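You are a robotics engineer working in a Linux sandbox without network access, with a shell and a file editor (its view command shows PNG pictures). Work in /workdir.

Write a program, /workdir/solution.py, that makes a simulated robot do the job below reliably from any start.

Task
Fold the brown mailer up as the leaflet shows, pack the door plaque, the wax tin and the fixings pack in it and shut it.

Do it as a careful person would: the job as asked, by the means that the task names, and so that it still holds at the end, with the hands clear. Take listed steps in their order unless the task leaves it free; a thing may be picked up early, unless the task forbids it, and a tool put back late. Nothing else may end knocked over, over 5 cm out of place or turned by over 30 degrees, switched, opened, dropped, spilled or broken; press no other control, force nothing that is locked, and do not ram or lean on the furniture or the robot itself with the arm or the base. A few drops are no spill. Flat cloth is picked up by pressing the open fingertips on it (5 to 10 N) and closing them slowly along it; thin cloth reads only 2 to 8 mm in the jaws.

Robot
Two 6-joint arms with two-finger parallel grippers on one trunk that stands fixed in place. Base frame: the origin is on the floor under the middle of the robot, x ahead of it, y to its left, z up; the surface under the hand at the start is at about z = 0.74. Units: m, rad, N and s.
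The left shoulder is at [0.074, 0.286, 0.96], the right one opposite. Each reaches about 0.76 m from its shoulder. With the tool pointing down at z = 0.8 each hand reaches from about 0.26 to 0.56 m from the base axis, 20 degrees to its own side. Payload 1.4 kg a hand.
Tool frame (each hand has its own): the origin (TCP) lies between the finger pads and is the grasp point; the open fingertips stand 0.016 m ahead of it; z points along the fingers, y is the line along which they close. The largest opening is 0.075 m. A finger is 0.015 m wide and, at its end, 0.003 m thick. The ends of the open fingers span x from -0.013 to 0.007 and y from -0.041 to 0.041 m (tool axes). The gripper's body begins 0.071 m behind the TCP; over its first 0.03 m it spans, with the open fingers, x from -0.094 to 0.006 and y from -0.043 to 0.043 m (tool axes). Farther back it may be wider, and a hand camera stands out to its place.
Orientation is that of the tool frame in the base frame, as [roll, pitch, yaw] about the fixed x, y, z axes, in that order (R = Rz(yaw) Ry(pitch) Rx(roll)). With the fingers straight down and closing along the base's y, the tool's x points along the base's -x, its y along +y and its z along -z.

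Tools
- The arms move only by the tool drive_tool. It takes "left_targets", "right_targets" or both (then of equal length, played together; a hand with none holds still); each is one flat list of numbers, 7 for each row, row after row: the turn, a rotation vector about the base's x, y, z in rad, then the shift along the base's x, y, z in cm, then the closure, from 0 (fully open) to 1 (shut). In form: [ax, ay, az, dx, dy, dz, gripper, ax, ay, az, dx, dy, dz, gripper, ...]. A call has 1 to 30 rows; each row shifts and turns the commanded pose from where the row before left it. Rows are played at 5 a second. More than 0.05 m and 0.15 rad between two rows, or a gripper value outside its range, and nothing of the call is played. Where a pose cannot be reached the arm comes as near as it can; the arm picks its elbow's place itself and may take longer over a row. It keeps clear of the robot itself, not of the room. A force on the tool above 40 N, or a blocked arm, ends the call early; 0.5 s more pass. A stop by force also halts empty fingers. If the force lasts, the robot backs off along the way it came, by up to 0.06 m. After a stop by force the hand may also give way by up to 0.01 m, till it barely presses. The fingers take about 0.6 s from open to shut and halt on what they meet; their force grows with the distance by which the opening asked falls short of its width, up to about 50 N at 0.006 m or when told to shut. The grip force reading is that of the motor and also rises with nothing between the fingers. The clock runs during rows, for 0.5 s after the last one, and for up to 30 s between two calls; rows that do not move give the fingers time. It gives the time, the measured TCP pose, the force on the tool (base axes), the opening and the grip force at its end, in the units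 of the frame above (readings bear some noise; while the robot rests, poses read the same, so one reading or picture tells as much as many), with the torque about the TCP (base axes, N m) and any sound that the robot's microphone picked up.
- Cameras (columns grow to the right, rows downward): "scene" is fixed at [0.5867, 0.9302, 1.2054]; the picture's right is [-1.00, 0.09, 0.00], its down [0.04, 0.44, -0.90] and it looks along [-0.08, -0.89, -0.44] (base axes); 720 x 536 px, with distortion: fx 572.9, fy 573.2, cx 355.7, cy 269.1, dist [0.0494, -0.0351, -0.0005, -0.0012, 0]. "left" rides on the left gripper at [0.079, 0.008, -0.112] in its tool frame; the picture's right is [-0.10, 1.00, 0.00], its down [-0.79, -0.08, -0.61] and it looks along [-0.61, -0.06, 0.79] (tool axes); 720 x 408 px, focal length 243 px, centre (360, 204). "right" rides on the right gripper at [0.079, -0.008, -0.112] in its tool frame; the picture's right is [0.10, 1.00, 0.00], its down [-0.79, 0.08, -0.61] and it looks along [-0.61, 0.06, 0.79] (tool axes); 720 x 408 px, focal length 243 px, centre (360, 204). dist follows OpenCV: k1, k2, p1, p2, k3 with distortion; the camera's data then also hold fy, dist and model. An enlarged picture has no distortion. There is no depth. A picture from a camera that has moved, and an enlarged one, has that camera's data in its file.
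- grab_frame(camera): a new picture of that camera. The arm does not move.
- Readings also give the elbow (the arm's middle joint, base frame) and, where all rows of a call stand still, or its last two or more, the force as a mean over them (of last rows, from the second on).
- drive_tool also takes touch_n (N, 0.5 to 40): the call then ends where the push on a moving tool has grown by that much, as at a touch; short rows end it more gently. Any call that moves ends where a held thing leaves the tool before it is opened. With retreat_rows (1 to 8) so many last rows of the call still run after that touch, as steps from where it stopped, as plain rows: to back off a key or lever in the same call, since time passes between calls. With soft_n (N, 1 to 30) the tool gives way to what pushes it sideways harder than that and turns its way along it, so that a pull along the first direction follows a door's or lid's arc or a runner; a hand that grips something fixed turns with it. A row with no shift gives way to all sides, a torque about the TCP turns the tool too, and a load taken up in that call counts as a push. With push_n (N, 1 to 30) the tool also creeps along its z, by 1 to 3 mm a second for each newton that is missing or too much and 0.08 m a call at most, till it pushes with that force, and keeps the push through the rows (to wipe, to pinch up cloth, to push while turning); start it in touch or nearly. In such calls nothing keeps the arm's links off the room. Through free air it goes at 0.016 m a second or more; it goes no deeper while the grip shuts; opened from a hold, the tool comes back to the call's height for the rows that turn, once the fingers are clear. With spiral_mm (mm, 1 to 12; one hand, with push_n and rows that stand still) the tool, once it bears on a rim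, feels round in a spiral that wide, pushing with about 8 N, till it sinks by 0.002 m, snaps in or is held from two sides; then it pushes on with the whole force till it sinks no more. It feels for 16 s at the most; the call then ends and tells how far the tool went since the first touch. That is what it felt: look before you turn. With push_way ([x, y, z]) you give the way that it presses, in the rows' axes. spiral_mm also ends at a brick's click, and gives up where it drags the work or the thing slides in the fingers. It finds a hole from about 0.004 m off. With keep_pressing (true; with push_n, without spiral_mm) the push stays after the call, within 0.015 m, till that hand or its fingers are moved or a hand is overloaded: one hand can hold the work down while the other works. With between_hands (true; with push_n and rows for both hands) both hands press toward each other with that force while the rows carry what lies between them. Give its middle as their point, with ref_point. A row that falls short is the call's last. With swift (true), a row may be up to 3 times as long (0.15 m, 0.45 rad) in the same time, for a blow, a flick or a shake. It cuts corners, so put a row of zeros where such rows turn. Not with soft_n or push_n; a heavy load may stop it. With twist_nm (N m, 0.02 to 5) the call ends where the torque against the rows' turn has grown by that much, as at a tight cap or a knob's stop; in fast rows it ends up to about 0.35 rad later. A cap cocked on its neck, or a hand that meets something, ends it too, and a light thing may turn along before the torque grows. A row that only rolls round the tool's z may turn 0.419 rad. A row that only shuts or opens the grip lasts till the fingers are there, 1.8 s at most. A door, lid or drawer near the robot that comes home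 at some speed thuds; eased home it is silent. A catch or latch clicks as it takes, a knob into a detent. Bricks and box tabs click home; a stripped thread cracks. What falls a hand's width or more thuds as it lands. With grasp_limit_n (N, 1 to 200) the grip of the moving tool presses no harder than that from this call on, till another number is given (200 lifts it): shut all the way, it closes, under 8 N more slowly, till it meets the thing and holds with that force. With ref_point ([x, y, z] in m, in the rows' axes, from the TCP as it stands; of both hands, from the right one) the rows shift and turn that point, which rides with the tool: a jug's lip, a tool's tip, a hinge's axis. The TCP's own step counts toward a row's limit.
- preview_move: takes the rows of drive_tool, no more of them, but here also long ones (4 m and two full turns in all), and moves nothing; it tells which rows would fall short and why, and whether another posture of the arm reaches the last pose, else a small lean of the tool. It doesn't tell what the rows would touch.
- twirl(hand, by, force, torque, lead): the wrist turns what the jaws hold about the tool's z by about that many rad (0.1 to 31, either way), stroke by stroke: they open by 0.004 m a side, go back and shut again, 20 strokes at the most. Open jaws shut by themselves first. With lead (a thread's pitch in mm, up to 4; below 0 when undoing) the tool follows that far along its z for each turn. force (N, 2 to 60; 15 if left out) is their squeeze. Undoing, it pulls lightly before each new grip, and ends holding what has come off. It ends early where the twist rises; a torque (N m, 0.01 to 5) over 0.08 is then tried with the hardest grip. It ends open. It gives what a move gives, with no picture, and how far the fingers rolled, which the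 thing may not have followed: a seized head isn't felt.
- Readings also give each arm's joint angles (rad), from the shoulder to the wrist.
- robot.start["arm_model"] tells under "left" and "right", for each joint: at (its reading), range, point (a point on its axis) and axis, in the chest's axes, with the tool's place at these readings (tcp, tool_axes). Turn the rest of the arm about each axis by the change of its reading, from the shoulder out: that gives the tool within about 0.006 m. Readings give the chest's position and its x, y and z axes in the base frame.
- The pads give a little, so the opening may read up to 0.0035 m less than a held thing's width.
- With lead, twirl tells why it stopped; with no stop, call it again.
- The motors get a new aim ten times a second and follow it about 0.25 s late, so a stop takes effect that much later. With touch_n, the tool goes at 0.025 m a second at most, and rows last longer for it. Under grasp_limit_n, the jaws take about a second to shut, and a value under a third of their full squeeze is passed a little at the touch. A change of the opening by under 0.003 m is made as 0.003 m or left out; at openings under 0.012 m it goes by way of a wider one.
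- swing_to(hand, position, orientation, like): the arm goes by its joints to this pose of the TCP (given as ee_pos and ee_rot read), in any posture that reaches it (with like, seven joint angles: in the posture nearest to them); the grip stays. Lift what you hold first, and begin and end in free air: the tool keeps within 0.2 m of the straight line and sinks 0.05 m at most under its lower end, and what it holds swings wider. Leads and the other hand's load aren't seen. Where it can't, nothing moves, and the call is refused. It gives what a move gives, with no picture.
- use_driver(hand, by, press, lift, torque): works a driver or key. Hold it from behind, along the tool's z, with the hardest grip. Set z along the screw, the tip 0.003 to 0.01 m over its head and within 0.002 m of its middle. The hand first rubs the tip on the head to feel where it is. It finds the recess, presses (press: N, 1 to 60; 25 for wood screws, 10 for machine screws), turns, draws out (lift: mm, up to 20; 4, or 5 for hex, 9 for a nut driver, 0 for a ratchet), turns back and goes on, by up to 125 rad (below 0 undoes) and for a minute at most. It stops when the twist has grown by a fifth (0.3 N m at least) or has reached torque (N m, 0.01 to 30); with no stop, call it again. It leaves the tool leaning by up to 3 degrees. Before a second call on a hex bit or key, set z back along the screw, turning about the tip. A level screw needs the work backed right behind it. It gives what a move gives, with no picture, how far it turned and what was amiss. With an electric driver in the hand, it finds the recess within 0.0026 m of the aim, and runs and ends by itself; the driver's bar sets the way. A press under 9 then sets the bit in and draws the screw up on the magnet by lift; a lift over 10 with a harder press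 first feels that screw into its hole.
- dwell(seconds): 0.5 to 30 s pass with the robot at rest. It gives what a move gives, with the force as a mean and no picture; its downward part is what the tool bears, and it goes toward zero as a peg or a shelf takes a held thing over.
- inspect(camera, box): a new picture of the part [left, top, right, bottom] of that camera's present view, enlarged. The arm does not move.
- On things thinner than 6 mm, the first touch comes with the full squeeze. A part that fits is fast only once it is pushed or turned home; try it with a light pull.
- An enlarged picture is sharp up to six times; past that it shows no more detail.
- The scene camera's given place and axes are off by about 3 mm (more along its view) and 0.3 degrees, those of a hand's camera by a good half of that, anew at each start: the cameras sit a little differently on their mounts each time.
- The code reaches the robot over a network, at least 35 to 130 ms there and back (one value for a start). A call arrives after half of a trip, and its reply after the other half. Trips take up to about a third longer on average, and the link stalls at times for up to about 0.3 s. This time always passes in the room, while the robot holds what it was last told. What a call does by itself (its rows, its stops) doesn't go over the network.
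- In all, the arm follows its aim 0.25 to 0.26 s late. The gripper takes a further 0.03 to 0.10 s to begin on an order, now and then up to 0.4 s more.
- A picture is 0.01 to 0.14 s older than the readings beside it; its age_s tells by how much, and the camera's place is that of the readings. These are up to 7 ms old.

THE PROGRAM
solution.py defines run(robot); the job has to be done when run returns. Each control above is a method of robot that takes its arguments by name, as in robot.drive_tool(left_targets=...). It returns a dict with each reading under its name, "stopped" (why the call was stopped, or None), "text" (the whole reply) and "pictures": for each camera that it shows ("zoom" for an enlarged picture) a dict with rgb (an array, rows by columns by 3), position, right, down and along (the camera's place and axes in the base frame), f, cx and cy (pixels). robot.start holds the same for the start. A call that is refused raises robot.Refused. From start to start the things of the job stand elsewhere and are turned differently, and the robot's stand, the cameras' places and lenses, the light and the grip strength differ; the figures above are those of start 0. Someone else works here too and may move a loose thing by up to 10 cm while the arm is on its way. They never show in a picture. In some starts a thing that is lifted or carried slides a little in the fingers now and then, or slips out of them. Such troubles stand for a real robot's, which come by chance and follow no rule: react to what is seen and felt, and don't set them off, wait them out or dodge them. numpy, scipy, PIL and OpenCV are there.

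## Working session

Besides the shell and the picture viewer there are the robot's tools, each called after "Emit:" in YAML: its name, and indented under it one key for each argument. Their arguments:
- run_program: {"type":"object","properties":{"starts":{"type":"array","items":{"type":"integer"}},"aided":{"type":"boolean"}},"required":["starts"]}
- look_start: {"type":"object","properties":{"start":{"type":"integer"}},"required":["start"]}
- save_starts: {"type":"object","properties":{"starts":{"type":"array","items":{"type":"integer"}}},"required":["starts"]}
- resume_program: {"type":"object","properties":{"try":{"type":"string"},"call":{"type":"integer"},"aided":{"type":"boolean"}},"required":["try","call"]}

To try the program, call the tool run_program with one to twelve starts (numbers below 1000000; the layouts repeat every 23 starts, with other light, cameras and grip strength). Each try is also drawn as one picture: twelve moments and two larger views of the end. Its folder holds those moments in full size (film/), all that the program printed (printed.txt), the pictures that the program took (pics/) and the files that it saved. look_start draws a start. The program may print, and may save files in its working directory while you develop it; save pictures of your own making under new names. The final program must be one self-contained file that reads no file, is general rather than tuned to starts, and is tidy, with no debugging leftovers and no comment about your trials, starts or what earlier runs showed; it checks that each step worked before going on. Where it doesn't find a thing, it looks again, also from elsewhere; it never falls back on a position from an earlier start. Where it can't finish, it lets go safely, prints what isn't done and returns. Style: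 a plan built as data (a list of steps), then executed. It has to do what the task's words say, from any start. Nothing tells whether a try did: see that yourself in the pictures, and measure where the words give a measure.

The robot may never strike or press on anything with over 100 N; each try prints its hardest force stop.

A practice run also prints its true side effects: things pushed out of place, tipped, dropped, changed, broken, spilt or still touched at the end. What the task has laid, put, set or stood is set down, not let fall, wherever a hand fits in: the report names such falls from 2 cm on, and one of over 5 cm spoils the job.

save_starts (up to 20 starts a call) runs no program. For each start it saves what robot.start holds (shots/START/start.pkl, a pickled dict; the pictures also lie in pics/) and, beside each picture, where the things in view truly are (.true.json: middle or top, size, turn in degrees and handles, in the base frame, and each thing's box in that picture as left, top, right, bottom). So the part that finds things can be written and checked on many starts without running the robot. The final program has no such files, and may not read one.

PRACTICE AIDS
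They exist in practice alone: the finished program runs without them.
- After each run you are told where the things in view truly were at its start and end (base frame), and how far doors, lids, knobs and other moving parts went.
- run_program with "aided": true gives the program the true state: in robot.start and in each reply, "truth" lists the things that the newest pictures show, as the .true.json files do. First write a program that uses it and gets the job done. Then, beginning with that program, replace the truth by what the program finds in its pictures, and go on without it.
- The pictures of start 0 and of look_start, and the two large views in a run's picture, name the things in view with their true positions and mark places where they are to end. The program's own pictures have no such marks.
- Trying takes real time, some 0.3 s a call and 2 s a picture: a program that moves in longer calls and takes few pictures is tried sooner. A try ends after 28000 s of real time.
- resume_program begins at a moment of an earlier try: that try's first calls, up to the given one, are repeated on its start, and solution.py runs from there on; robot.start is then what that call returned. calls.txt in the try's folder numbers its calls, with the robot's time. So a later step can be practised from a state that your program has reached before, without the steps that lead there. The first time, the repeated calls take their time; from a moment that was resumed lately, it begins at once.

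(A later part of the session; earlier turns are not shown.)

View /workdir/v/a.jpg

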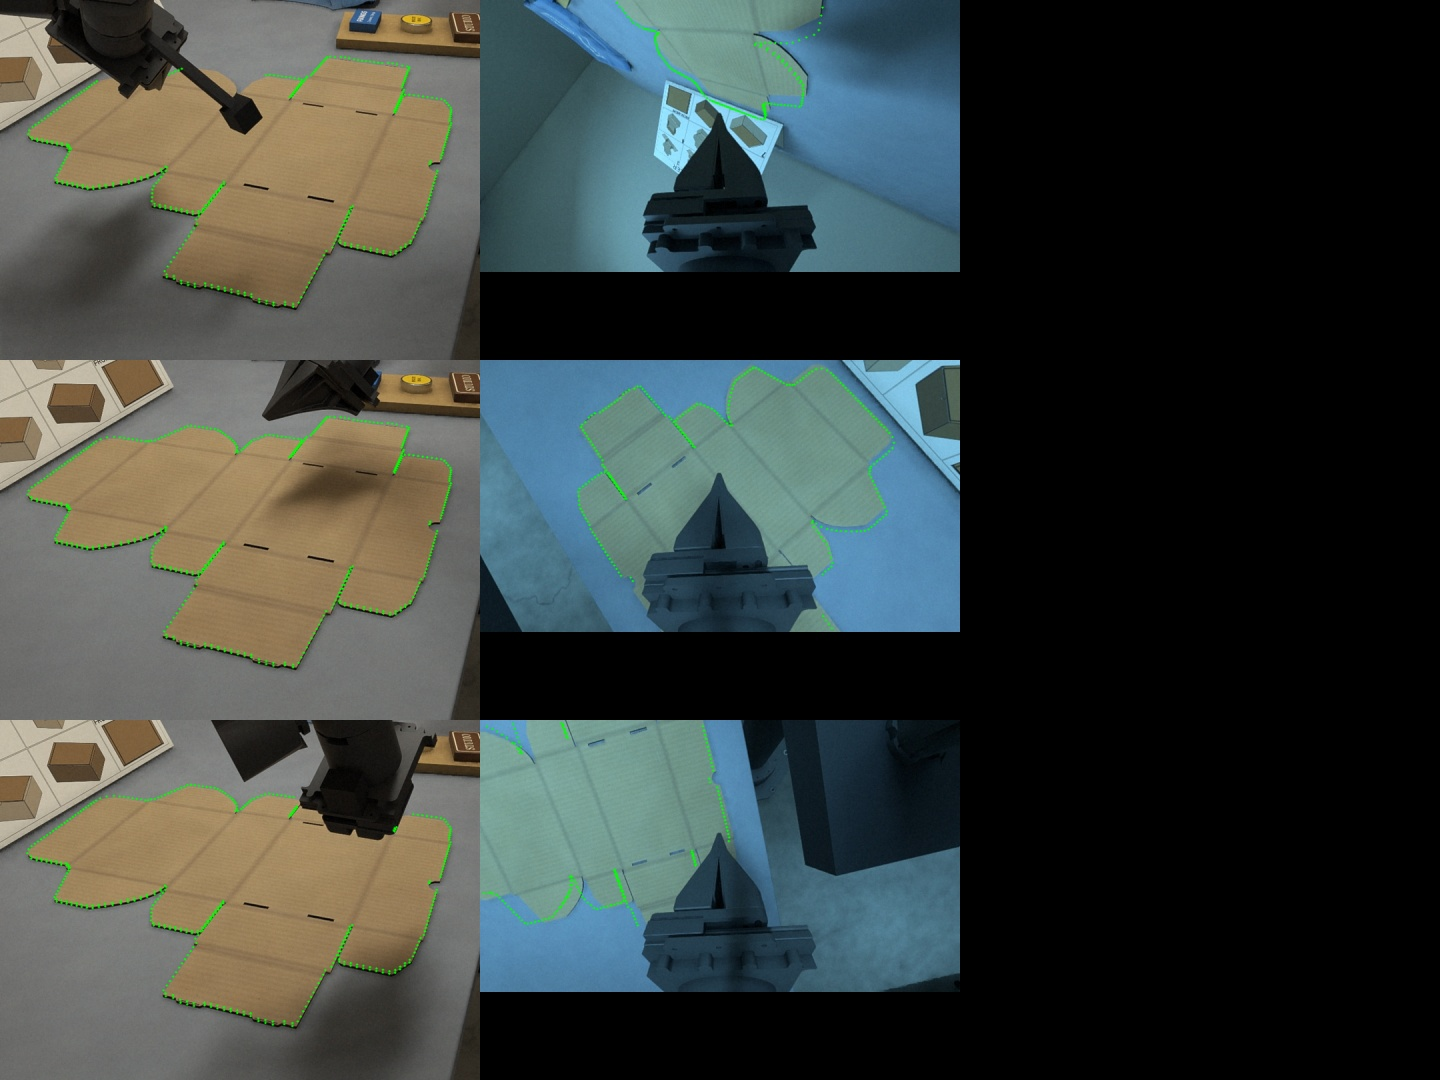

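```bash
cd /workdir && wc -l dev/*.py | tail -30 && cat dev/vision.py
```

```text
    14 dev/e6.py
    13 dev/e7.py
    35 dev/e8.py
    17 dev/e9.py
    25 dev/final.py
    35 dev/geom.py
   183 dev/job.py
    26 dev/kin.py
    15 dev/lib.py
    93 dev/model.py
    89 dev/off.py
    15 dev/off2.py
    89 dev/plan.py
   645 dev/steps.py
     6 dev/sub.py
    11 dev/t1.py
    10 dev/t2.py
     6 dev/t3.py
    10 dev/t4.py
    20 dev/t5.py
    14 dev/t6.py
    20 dev/vis0.py
    13 dev/vis1.py
   371 dev/vision.py
    29 dev/vt.py
    14 dev/vt2.py
    16 dev/vt3.py
    14 dev/vt4.py
     2 dev/x.py
  3122 total


NAMES = list(PANELS)
LABELS = np.full((720, 720), -1, np.int16)
for index, (_, _, _, outline) in enumerate(PANELS.values()):
    cv2.fillPoly(LABELS, [np.round(np.add(outline, 360)).astype(np.int32)], index)


def lineage(panel):
    return [panel] + lineage(PANELS[panel][0]) if panel else []


def edge_points(spacing=6):
    """Points along the blank's cut edges and creases: their panel, place, outward way, and whether on a crease."""
    found = []
    for index, (panel, (parent, way, crease, outline)) in enumerate(PANELS.items()):
        children = [PANELS[name][1:] for name in PANELS if PANELS[name][0] == panel]
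        corners = np.array(outline, float)
        for a, b in zip(corners, np.roll(corners, -1, 0)):
            count = int(np.linalg.norm(b - a) / spacing)
            for point in np.linspace(a, b, 2 * count + 1)[1::2]:
                if not any(abs(point @ w - c) < 0.1 and cv2.pointPolygonTest(np.float32(o), point, True) > -1 for w, c, o in children):
                    found.append((index, [*point, 0], unit([b[1] - a[1], a[0] - b[0], 0]), bool(parent) and abs(point @ way - crease) < 0.1))
    return [np.array(column) for column in zip(*found)]


EDGE_PANEL, EDGE_POINT, EDGE_OUT, EDGE_CREASE = edge_points()
MOVED_BY = np.array([[hinge in lineage(panel) for hinge in NAMES[1:]] for panel in NAMES])


def table_grid(xs, ys, pitch, z):
    x, y = np.meshgrid(np.arange(*xs, pitch), np.arange(*ys, pitch))
    return np.dstack([x, y, np.full_like(x, z)])


class View:
    """A picture with its camera's place and the arms' balls, which hide things in it."""

    def __init__(self, picture, place, axes, centres, radii):
        self.place, self.axes = place, axes
        self.focal, self.middle = picture["f"], np.array([picture["cx"], picture["cy"]]) - 0.5
        apart = np.linalg.norm(centres - place, axis=1) > 0.05
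        self.balls = centres[apart] - place, radii[apart] + 0.003
        logs = np.log(cv2.GaussianBlur(picture["rgb"].astype(np.float32), (0, 0), 0.7) + 8)
        self.size = np.array(logs.shape[1::-1])
        colour = np.dstack([logs[..., 0] - logs[..., 1], logs[..., 2] - logs[..., 1], logs.mean(2)])
        self.red, self.blue, light = cv2.split(colour - self.table_colour(colour))
        self.warmth = self.red - self.blue
        self.slopes = np.dstack([cv2.Sobel(layer, -1, *order, scale=1 / 8)
                                 for layer in (light / 0.07, self.warmth / 0.06) for order in ((1, 0), (0, 1))])

    def table_colour(self, colour):
        """The colour of the bare table, by which the camera's cast is taken out."""
        points = table_grid((0.26, 0.68), (-0.6, 0.8), 0.015, TABLE).reshape(-1, 3)
        points, white = points[self.shows(points)], np.zeros(3, np.float32)
        if len(points) > 30:
            found = self.sample(colour, self.project(points)[None])[0]
            found = found[(found[:, 2] > np.percentile(found[:, 2], 75) - 0.6) & (np.abs(found[:, 0] - found[:, 1]) < 0.27)]
            for _ in range(3 if len(found) > 12 else 0):
                white = np.median(found[np.argsort(np.linalg.norm(found[:, :2] - white[:2], axis=1))[:len(found) // 2]], 0)
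        return white

    def project(self, points):
        local = (points - self.place) @ self.axes
        return local[..., :2] / np.maximum(local[..., 2:], 1e-3) * self.focal + self.middle

    def sample(self, layer, pixels):
        return cv2.remap(layer, np.clip(pixels, -9, 9999).astype(np.float32), None, cv2.INTER_LINEAR)

    def shows(self, points):
        """Which points lie in the picture with no arm before them."""
        pixels, rays = self.project(points), points - self.place
        seen = ((pixels > 3) & (pixels < self.size - 4)).all(1)
        length = np.linalg.norm(rays[seen], axis=1)[:, None]
        centres, radii = self.balls
        along = rays[seen] @ centres.T / length
        seen[seen] = ~((along > 0) & (along < length) & ((centres ** 2).sum(1) - along ** 2 < radii ** 2)).any(1)
        return seen

    def shifted(self, by):
        moved = copy.copy(self)
        moved.place, moved.axes = self.place + by[:3], turn(by[3:]) @ self.axes
        return moved

    def edges(self, m):
        """The mailer's edges that show: points, tangents, ways across them as seen from here, and panels."""
        turns, shifts = [np.array(part) for part in zip(*map(m.frame, NAMES))]
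        r, angle = turns[EDGE_PANEL], np.array([m.angles[name] for name in NAMES])[EDGE_PANEL]
        points = np.einsum("nij,nj->ni", r, EDGE_POINT / 1000) + shifts[EDGE_PANEL]
        out, normal = np.einsum("nij,nj->ni", r, EDGE_OUT), r[:, :, 2]
        back = self.place - points
        back /= np.linalg.norm(back, axis=1)[:, None]
        face = np.sign((back * normal).sum(1))[:, None] * HALF_CARD / 1000
        points -= out * np.maximum(face, 0) * (EDGE_CREASE * np.tan(np.radians(np.clip(angle, 0, 100)) / 2))[:, None]
        rim = ~EDGE_CREASE & ((back * out).sum(1) > 0.3)
        which = np.r_[np.flatnonzero(~EDGE_CREASE | (angle > 35)), np.flatnonzero(rim)]
        points = points[which] + (normal * face)[which] * np.where(np.arange(len(which)) < len(which) - rim.sum(), 1, -1)[:, None]
        eye, local = np.einsum("pi,pij->pj", self.place - shifts, turns)[:, None], (points - shifts[:, None]) @ turns
        part = local[..., 2:] / (local[..., 2:] - eye[..., 2:] + 1e-12)
        pierced = np.clip((local + (eye - local) * part)[..., :2] * 1000 + 360.5, 0, 719).astype(int)
        panels = np.arange(len(NAMES))[:, None]
        hidden = ((part[..., 0] > 0) & (part[..., 0] < 1) & (LABELS[pierced[..., 1], pierced[..., 0]] == panels) & (panels != EDGE_PANEL[which])).any(0)
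        tangent = cross(normal, out)[which]
        across = cross(tangent, back[which])
        length = np.linalg.norm(across, axis=1)
        keep = ~hidden & (length > 0.3) & self.shows(points)
        across *= (np.sign(face[which, 0]) / (length + 1e-9))[:, None]
        return points[keep], tangent[keep], across[keep], EDGE_PANEL[which][keep]

    def profiles(self, points, tangent, across, offsets):
        """How plainly the picture shows an edge of card at each offset across each point, from 0 to 1."""
        pixels = self.project(points[:, None] + across[:, None] * offsets[:, None])
        along = self.project(points + tangent * 0.002) - self.project(points)
        normal = along[:, ::-1] * [1, -1] / (np.linalg.norm(along, axis=1)[:, None] + 1e-9)
        slopes = sum(self.sample(self.slopes, pixels + along[:, None] * k) for k in (-1, 0, 1)).reshape(*pixels.shape, 2) / 3
        step, slant = [np.linalg.norm(np.einsum("nsck,nk->nsc", slopes, way), axis=2) for way in (normal, normal[:, ::-1] * [1, -1])]
        strength = np.maximum(step - 1.5 * slant - 0.15, 0) * (step >= np.maximum(np.roll(step, 1, 1), np.roll(step, -1, 1)))
        inward = self.project(points - across * 0.001) - self.project(points)
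        inward *= (2.5 / (np.linalg.norm(inward, axis=1) + 1e-9))[:, None]
        card = np.clip(self.sample(self.warmth, pixels + inward[:, None]) / 0.17 - 0.6, 0.15, 1)
        return strength / (strength + 0.4) * card


def measure(m, views, reach, width):
    """For each edge point in each view: how it moves with each unknown, its profile, its weight, panel and view."""
    offsets = np.arange(-reach, reach + 0.1, 0.5) / 1000
    hinges = [(m.along([way[1], -way[0], 0], parent), m.at([*np.multiply(way, crease), 0], parent)) for parent, way, crease, _ in list(PANELS.values())[1:]]
    axes, pivots = map(np.array, zip((UP, m.centre), *hinges))
< truncated lines 200-207 >
.../ 4000) / np.linalg.norm(points - view.place, axis=1))
            found.append((np.c_[across[:, :2], turning[:, 0], turning[:, 1:] * MOVED_BY[panels], camera] * 1000,
                          view.profiles(points, tangent, across, offsets), weight * 0.6, panels, np.full(len(points), k)))
    if not found:
        raise Trouble("the mailer does not show")
    moves, peaks, weights, panels, seen = map(np.concatenate, zip(*found))
    kernel = np.exp(-0.5 * (np.arange(-int(6 * width), int(6 * width) + 1) / 2 / width) ** 2)
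    padded = np.pad(peaks, ((0, 0), (len(kernel) // 2,) * 2))
    spread = np.zeros_like(peaks)
    for i, factor in enumerate(kernel):
        np.maximum(spread, padded[:, i:i + len(offsets)] * factor, out=spread)
    return moves, np.pad(spread[:, 1:-1], ((0, 0), (1, 1))), weights, panels, seen


def matches(profiles, offsets):
    """The profiles' values at these offsets (mm), one column for each try."""
    column = offsets * 2 + profiles.shape[1] // 2
    rows = np.broadcast_to(np.arange(len(profiles))[:, None], column.shape)
    return cv2.remap(profiles.astype(np.float32, copy=False), column.astype(np.float32), rows.astype(np.float32), cv2.INTER_LINEAR)


class Fit:
    """The mailer fitted to the edges in some views, from a guess and the doubt in its place (m), yaw and angles."""

    def __init__(self, guess, views, doubts):
        stages = [(70, 14), (60, 8)] * any(view.doubt[3:].max() > 0.025 for view in views) + [(45, 4), (25, 2.5), (10, 1.5), (4, 0.7)]
        scale = np.r_[doubts["place"], doubts["place"], doubts["yaw"], [doubts[name] for name in NAMES[1:]],
                      np.concatenate([view.doubt for view in views])]
        self.m, self.views, x = guess, views, np.zeros(len(scale))
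        for reach, width in stages:
            moves, profiles, weights, _, _ = measure(self.m, self.views, reach, width)
            moves, begun = moves * scale, x
            for _ in range(3):
                near = weights * matches(profiles, (moves @ (x - begun))[:, None])[:, 0]
                self.firmness = (moves.T * near) @ moves / width ** 2 + np.eye(len(x))
                ways = np.vstack([np.eye(len(x)), np.linalg.inv(self.firmness), np.linalg.eigh(self.firmness)[1].T])
                for way in ways / np.linalg.norm(ways, axis=1)[:, None]:
                    rate = moves @ way
                    steps = np.linspace(-1, 1, 25) ** 3 * min(3.5, reach / (np.abs(rate).max() + 1e-9))
                    score = weights @ matches(profiles, (moves @ (x - begun))[:, None] + rate[:, None] * steps)
                    x = x + way * steps[np.argmax(score - steps * (x @ way) - steps ** 2 / 2)]
            change = x * scale
            self.m = Mailer(guess.centre[:2] + change[:2], guess.yaw + change[2],
                            {**guess.angles, **{name: guess.angles[name] + by for name, by in zip(NAMES[1:], change[3:])}})
            self.views = [view.shifted(by) for view, by in zip(views, change[2 + len(NAMES):].reshape(-1, 6))]
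        _, profiles, weights, panels, seen = measure(self.m, self.views, 4, 1.2)
        hits = profiles[:, profiles.shape[1] // 2]
        self.score = weights @ (hits - 0.3) - x @ x / 2
        self.support = {name: (weights * hits)[panels == i].sum() / (weights[panels == i].sum() + 1) for i, name in enumerate(NAMES)}
        self.misfit = dict(zip(NAMES[1:], (weights * (0.5 - hits)) @ MOVED_BY[panels]))
        self.overall = weights @ hits / (weights.sum() + 10)
        self.sight = [((weights * hits)[seen == k].sum(), weights[seen == k].sum()) for k in range(len(views))]
        self.given, self.x, self.scale = views, x, scale

    def clear(self, panels):
        return self.overall > 0.52 and all(self.support[name] > 0.35 for name in panels)

    def refoldings(self, hinges):
        """Guesses with other angles at that one of these creases beyond which the fit is worst."""
        return [self.m.bent({hinge: self.m.angles[hinge] + by}) for hinge in sorted(hinges, key=self.misfit.get)[-1:] for by in (-45, -22, 22, 45, 68)]

    def cameras(self, chosen):
        """Where the edges alone put these views' cameras, and the covariance of that."""
        own = 2 + len(NAMES) + (6 * np.array(chosen)[:, None] + np.arange(6)).ravel()
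        firmness = np.linalg.inv(np.linalg.inv((self.firmness - np.eye(len(self.x))) / 5 + np.eye(len(self.x)))[np.ix_(own, own)])
        covariance = np.linalg.inv(firmness - 0.9 * np.eye(len(own)))
        shifts = (self.x[own] + 0.18 * covariance @ self.x[own]) * self.scale[own]
        return [self.given[k].shifted(by) for k, by in zip(chosen, shifts.reshape(-1, 6))], covariance * np.outer(self.scale[own], self.scale[own])


def best_of(*fits):
    return max(fits, key=lambda fit: fit.score)


def best_fit(guesses, views, doubts, worked, random):
    """The best fit from these guesses and, while that is not clear, from ever wider guesses round them."""
    best = best_of(*(Fit(guess, views, doubts) for guess in guesses))
    for k in range(12):
        if best.clear(worked) and k:
            break
        m, wide = (best.m, guesses[0])[k % 2], k / 3
        guess = Mailer(m.centre[:2] + random.normal(size=2) * 0.006 * wide, m.yaw + random.normal() * 2 * wide,
                       {name: guesses[0].angles[name] if doubts[name] < 1 else angle + random.normal() * doubts[name] * wide / 2 for name, angle in m.angles.items()})
        best = best_of(best, Fit(guess, views, doubts))
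    return best


def find_blank(views):
    """The flat blank's place and yaw, by matching its shape against the card's colour on the table."""
    pitch, grid = 0.005, table_grid((-0.2, 1.0), (-0.5, 0.9), 0.005, TABLE + 0.003)
    card = sum(view.shows(grid.reshape(-1, 3)).reshape(grid.shape[:2]) * np.clip(view.sample(view.warmth, view.project(grid)) / 0.1 - 2.8, -1, 1)
               for view in views).astype(np.float32)
    shape = cv2.resize((LABELS >= 0).astype(np.float32), (144, 144), interpolation=cv2.INTER_AREA)
    shape = 2 * shape - cv2.dilate(shape, np.ones((9, 9)))
    found = []
    for yaw in range(-180, 180, 3):
        turned = cv2.warpAffine(shape, cv2.getRotationMatrix2D((71.5, 71.5), -yaw, 1), (144, 144))
        _, score, _, (column, row) = cv2.minMaxLoc(cv2.matchTemplate(card, turned, cv2.TM_CCORR))
        found.append((score, *grid[row, column, :2] + 71.5 * pitch, yaw))
    _, x, y, yaw = max(found)
    return Mailer((x, y), yaw)


def search(views, m):
    """Places round m to which the mailer may have been moved: there its outline parts the card's colour from the rest."""
    shifts, found = table_grid((-0.14, 0.15), (-0.14, 0.15), 0.014, 0).reshape(-1, 3), []
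    for yaw in m.yaw + np.arange(-40, 41, 8):
        score = np.zeros(len(shifts))
        for view in views:
            points, _, across, _ = view.edges(Mailer(m.centre, yaw, m.angles))
            for offset, weight in ((-0.008, 1), (0.008, -0.6)) if len(points) else ():
                warmth = view.sample(view.warmth, view.project(points + across * offset + shifts[:, None]))
                score += weight * np.clip(warmth / 0.1 - 2, 0, 1).mean(1) * np.sqrt(len(points))
        found.append((score.max(), yaw, *shifts[score.argmax()]))
    return [Mailer(m.centre + shift, yaw, m.angles) for _, yaw, *shift in sorted(found)[-4:]]


def find_thing(view, name, near, within, top):
    """A thing's score, middle and heading, by matching its outline against its colour round a place."""
    length, width = THINGS[name][:2]
    hue = {"door plaque": (view.red + 0.5 * view.blue - 0.06) / 0.07, "fixings pack": (-view.warmth - 0.2) / 0.2,
           "wax tin": (-view.blue - 2 * np.abs(view.red) - 0.12) / 0.15}[name]
    pixels = np.dstack(np.meshgrid(*(np.arange(1.5, size, 4) for size in view.size)))
    rays = np.dstack([(pixels - view.middle) / view.focal, np.ones(pixels.shape[:2])]) @ view.axes.T
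    shown = cv2.resize(view.shows(view.place + rays.reshape(-1, 3)).reshape(pixels.shape[:2]).astype(np.float32), tuple(view.size.tolist()))
    layer = (2 * np.clip(hue, 0, 1) - 1) * shown
    if length > width:
        part = np.linspace(-0.42, 0.42, 8)
        rim = np.vstack([np.c_[part * length, np.full(8, width / 2)], np.c_[np.full(4, length / 2), part[1::2] * width * 0.9]])
        out = np.repeat([[0.0, 1.0], [1.0, 0.0]], [8, 4], 0)
        rim, out, depth = np.vstack([rim, -rim]), np.vstack([out, -out]), THICK
    else:
        out = np.c_[np.cos(np.arange(24) * np.pi / 12), np.sin(np.arange(24) * np.pi / 12)]
        rim, depth = out * (width / 2 - 0.003), 0
    flat = np.vstack([rim * 0.72] + [rim + out * by for by in (-0.001, -0.002, 0.001, 0.003, 0.006)])
    weights, out = np.repeat([2, 1, 1, -1, -1.5, -1.5], 24) / 192, np.vstack([out * 0] + [out] * 5)

    def scores(poses):
        spin = np.exp(1j * poses[:, 2:3])
        place, way = (flat @ [1, 1j]) * spin + (poses[:, :2] @ [1, 1j])[:, None], (out @ [1, 1j]) * spin
        facing = (np.conj(way) * (view.place[:2] @ [1, 1j] - place)).real > 0
        return view.sample(layer, view.project(np.dstack([place.real, place.imag, poses[:, 3:] - depth * facing]))) @ weights

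    grid = table_grid(*np.add.outer(near[:2], [-within, within]), 0.006, top)
    places = grid[cv2.blur(view.sample(layer, view.project(grid)), (7, 7)) > -0.25][:, :2]
    if not len(places):
        return 0, near, 0
    tries = [np.c_[places, np.full((len(places), 2), [way, top])] for way in np.arange(0, 3.1, 0.26 if length > width else 4)]
    pose = np.vstack(tries)[np.argmax(np.concatenate([scores(poses) for poses in tries]))]
    steps = np.stack(np.meshgrid(range(-12, 13), range(-5, 6), range(-3, 4)), -1).reshape(-1, 3) * [0.001, 0.001, 0.03 * (length > width)]
    for size in (1.6, 1, 0.6, 0.2):
        poses = pose + np.pad(steps * size @ turn(UP * pose[2]).T, ((0, 0), (0, 1)))
        pose = poses[np.argmax(scores(poses) - 1e-4 * np.abs(steps).sum(1))]
    return scores(pose[None])[0], pose[[0, 1, 3]] - UP * THICK / 2, pose[2]


def on_board(view, name, centre, heading):
    """Whether what lies round a thing has the board's colour rather than the table's."""
    length, width = THINGS[name][:2]
    around = np.exp(1j * np.arange(0, 6.28, 0.1))
    around = (around.real * (length / 2 + 0.014) + 1j * around.imag * (width / 2 + 0.016)) * np.exp(1j * heading)
    points = np.c_[centre[0] + around.real, centre[1] + around.imag, np.full(len(around), centre[2])]
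    warmth = view.sample(view.warmth, view.project(points)[None])[0][view.shows(points)]
    return len(warmth) < 10 or np.mean(warmth > 0.33) > 0.4


class Eyes:
    """The three cameras. Every fit of the mailer also tells how far they, and so the arms, are from where they read."""

    PRIOR = np.r_[Arm.PRIOR, Arm.PRIOR, [0.0035] * 3, [0.005] * 3]
    PARTS = {"left": slice(0, 18), "right": slice(18, 36), "scene": slice(36, 42)}

    def __init__(self, body):
        self.body, self.scene = body, body.robot.start["pictures"]["scene"]
        self.error, self.covariance, self.sightings = np.zeros(42), np.diag(self.PRIOR ** 2), []

    def camera(self, name, q, error):
        error = error[self.PARTS[name]]
        if name in HANDS:
            return self.body.arms[name].camera(q, error)
        place, axes = camera_of(self.scene)
        return place + error[:3], turn(error[3:]) @ axes

    def offset(self, view, error):
        place, axes = self.camera(view.name, view.q, error)
        return np.r_[place - view.place, turn_of(axes @ view.axes.T)]

    def view(self, name, around=None, margin=25):
        """A new picture; that of the scene is enlarged round the given points, with a margin in pixels."""
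        call, arms = self.body.call, self.body.arms
        if name in HANDS:
            picture = call("grab_frame", camera=name)["pictures"][name]
        else:
            size = np.array(self.scene["rgb"].shape[1::-1])
            box = np.r_[0, 0, size]
            if around is not None:
                place, axes = camera_of(self.scene)
                local = (around - place) @ axes
                pixels = local[:, :2] / local[:, 2:] * self.scene["f"] + [self.scene["cx"], self.scene["cy"]]
                box = np.r_[np.clip(pixels.min(0) - margin, 0, size - 60), np.clip(pixels.max(0) + margin, 60, size)]
            picture = call("inspect", camera="scene", box=box.astype(int).tolist())["pictures"]["zoom"]
        balls = [arm.balls(arm.q[None], arm.gap) for arm in arms.values()]
        q = arms[name].q if name in HANDS else None
        view = View(picture, *self.camera(name, q, self.error), np.hstack([c for c, _ in balls])[0], np.concatenate([r for _, r in balls]))
        view.name, view.q, view.loaded = name, q, name in HANDS and bool(arms[name].busy)
        view.change = np.zeros((6, 42))
        for i in range(42)[self.PARTS[name]]:
            view.change[:, i] = self.offset(view, self.error + np.eye(42)[i] * 1e-4) / 1e-4
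        joints = view.change[:, self.PARTS[name]][:, :6] * (name in HANDS)
        view.noise = joints @ joints.T * (0.012 if view.loaded else 0.0025) ** 2 + np.diag(np.repeat([0.0004, 0.0006], 3) ** 2)
        view.doubt = np.sqrt(np.diag(view.change @ self.covariance @ view.change.T + view.noise)) * 1.3
        return view

    def learn(self, fit):
        """Take the fit's clear views as a sighting, and bring all sightings into agreement."""
        chosen = [k for k, (view, (hit, total)) in enumerate(zip(fit.given, fit.sight)) if not view.loaded and hit > 0.48 * total + 4]
        if len(chosen) < 2:
            return
        views, covariance = fit.cameras(chosen)
        earlier = [view for sighting in self.sightings for view in sighting[0] if view.name in HANDS]
        repeats = [sum(old.name == view.name and np.abs(old.q - view.q).max() < 0.1 for old in earlier) for view in views]
        whiten = np.linalg.cholesky(np.linalg.inv(covariance + block_diag(*[v.noise * (1 + n) ** 2 for v, n in zip(views, repeats)]))).T
        self.sightings.append(([SimpleNamespace(name=v.name, q=v.q, place=v.place, axes=v.axes) for v in views], whiten, whiten @ np.vstack([v.change for v in views])))
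        for attempt in range(4):
            firmness, pull = np.diag(self.PRIOR ** -2), self.error / self.PRIOR ** 2
            for k, (views, whiten, change) in enumerate(self.sightings):
                miss = whiten @ np.concatenate([self.offset(view, self.error) for view in views])
                weight = 1 if attempt == 0 and k == len(self.sightings) - 1 else 1 / (1 + (miss @ miss / 40) ** 2)
                firmness, pull = firmness + weight * change.T @ change, pull + weight * change.T @ miss
            self.covariance = np.linalg.inv(firmness)
            self.error = self.error - self.covariance @ pull
        for hand in HANDS:
            self.body.arms[hand].error = self.error[self.PARTS[hand]]

    def count(self, hand):
        return sum(view.name == hand for sighting in self.sightings for view in sighting[0])
```

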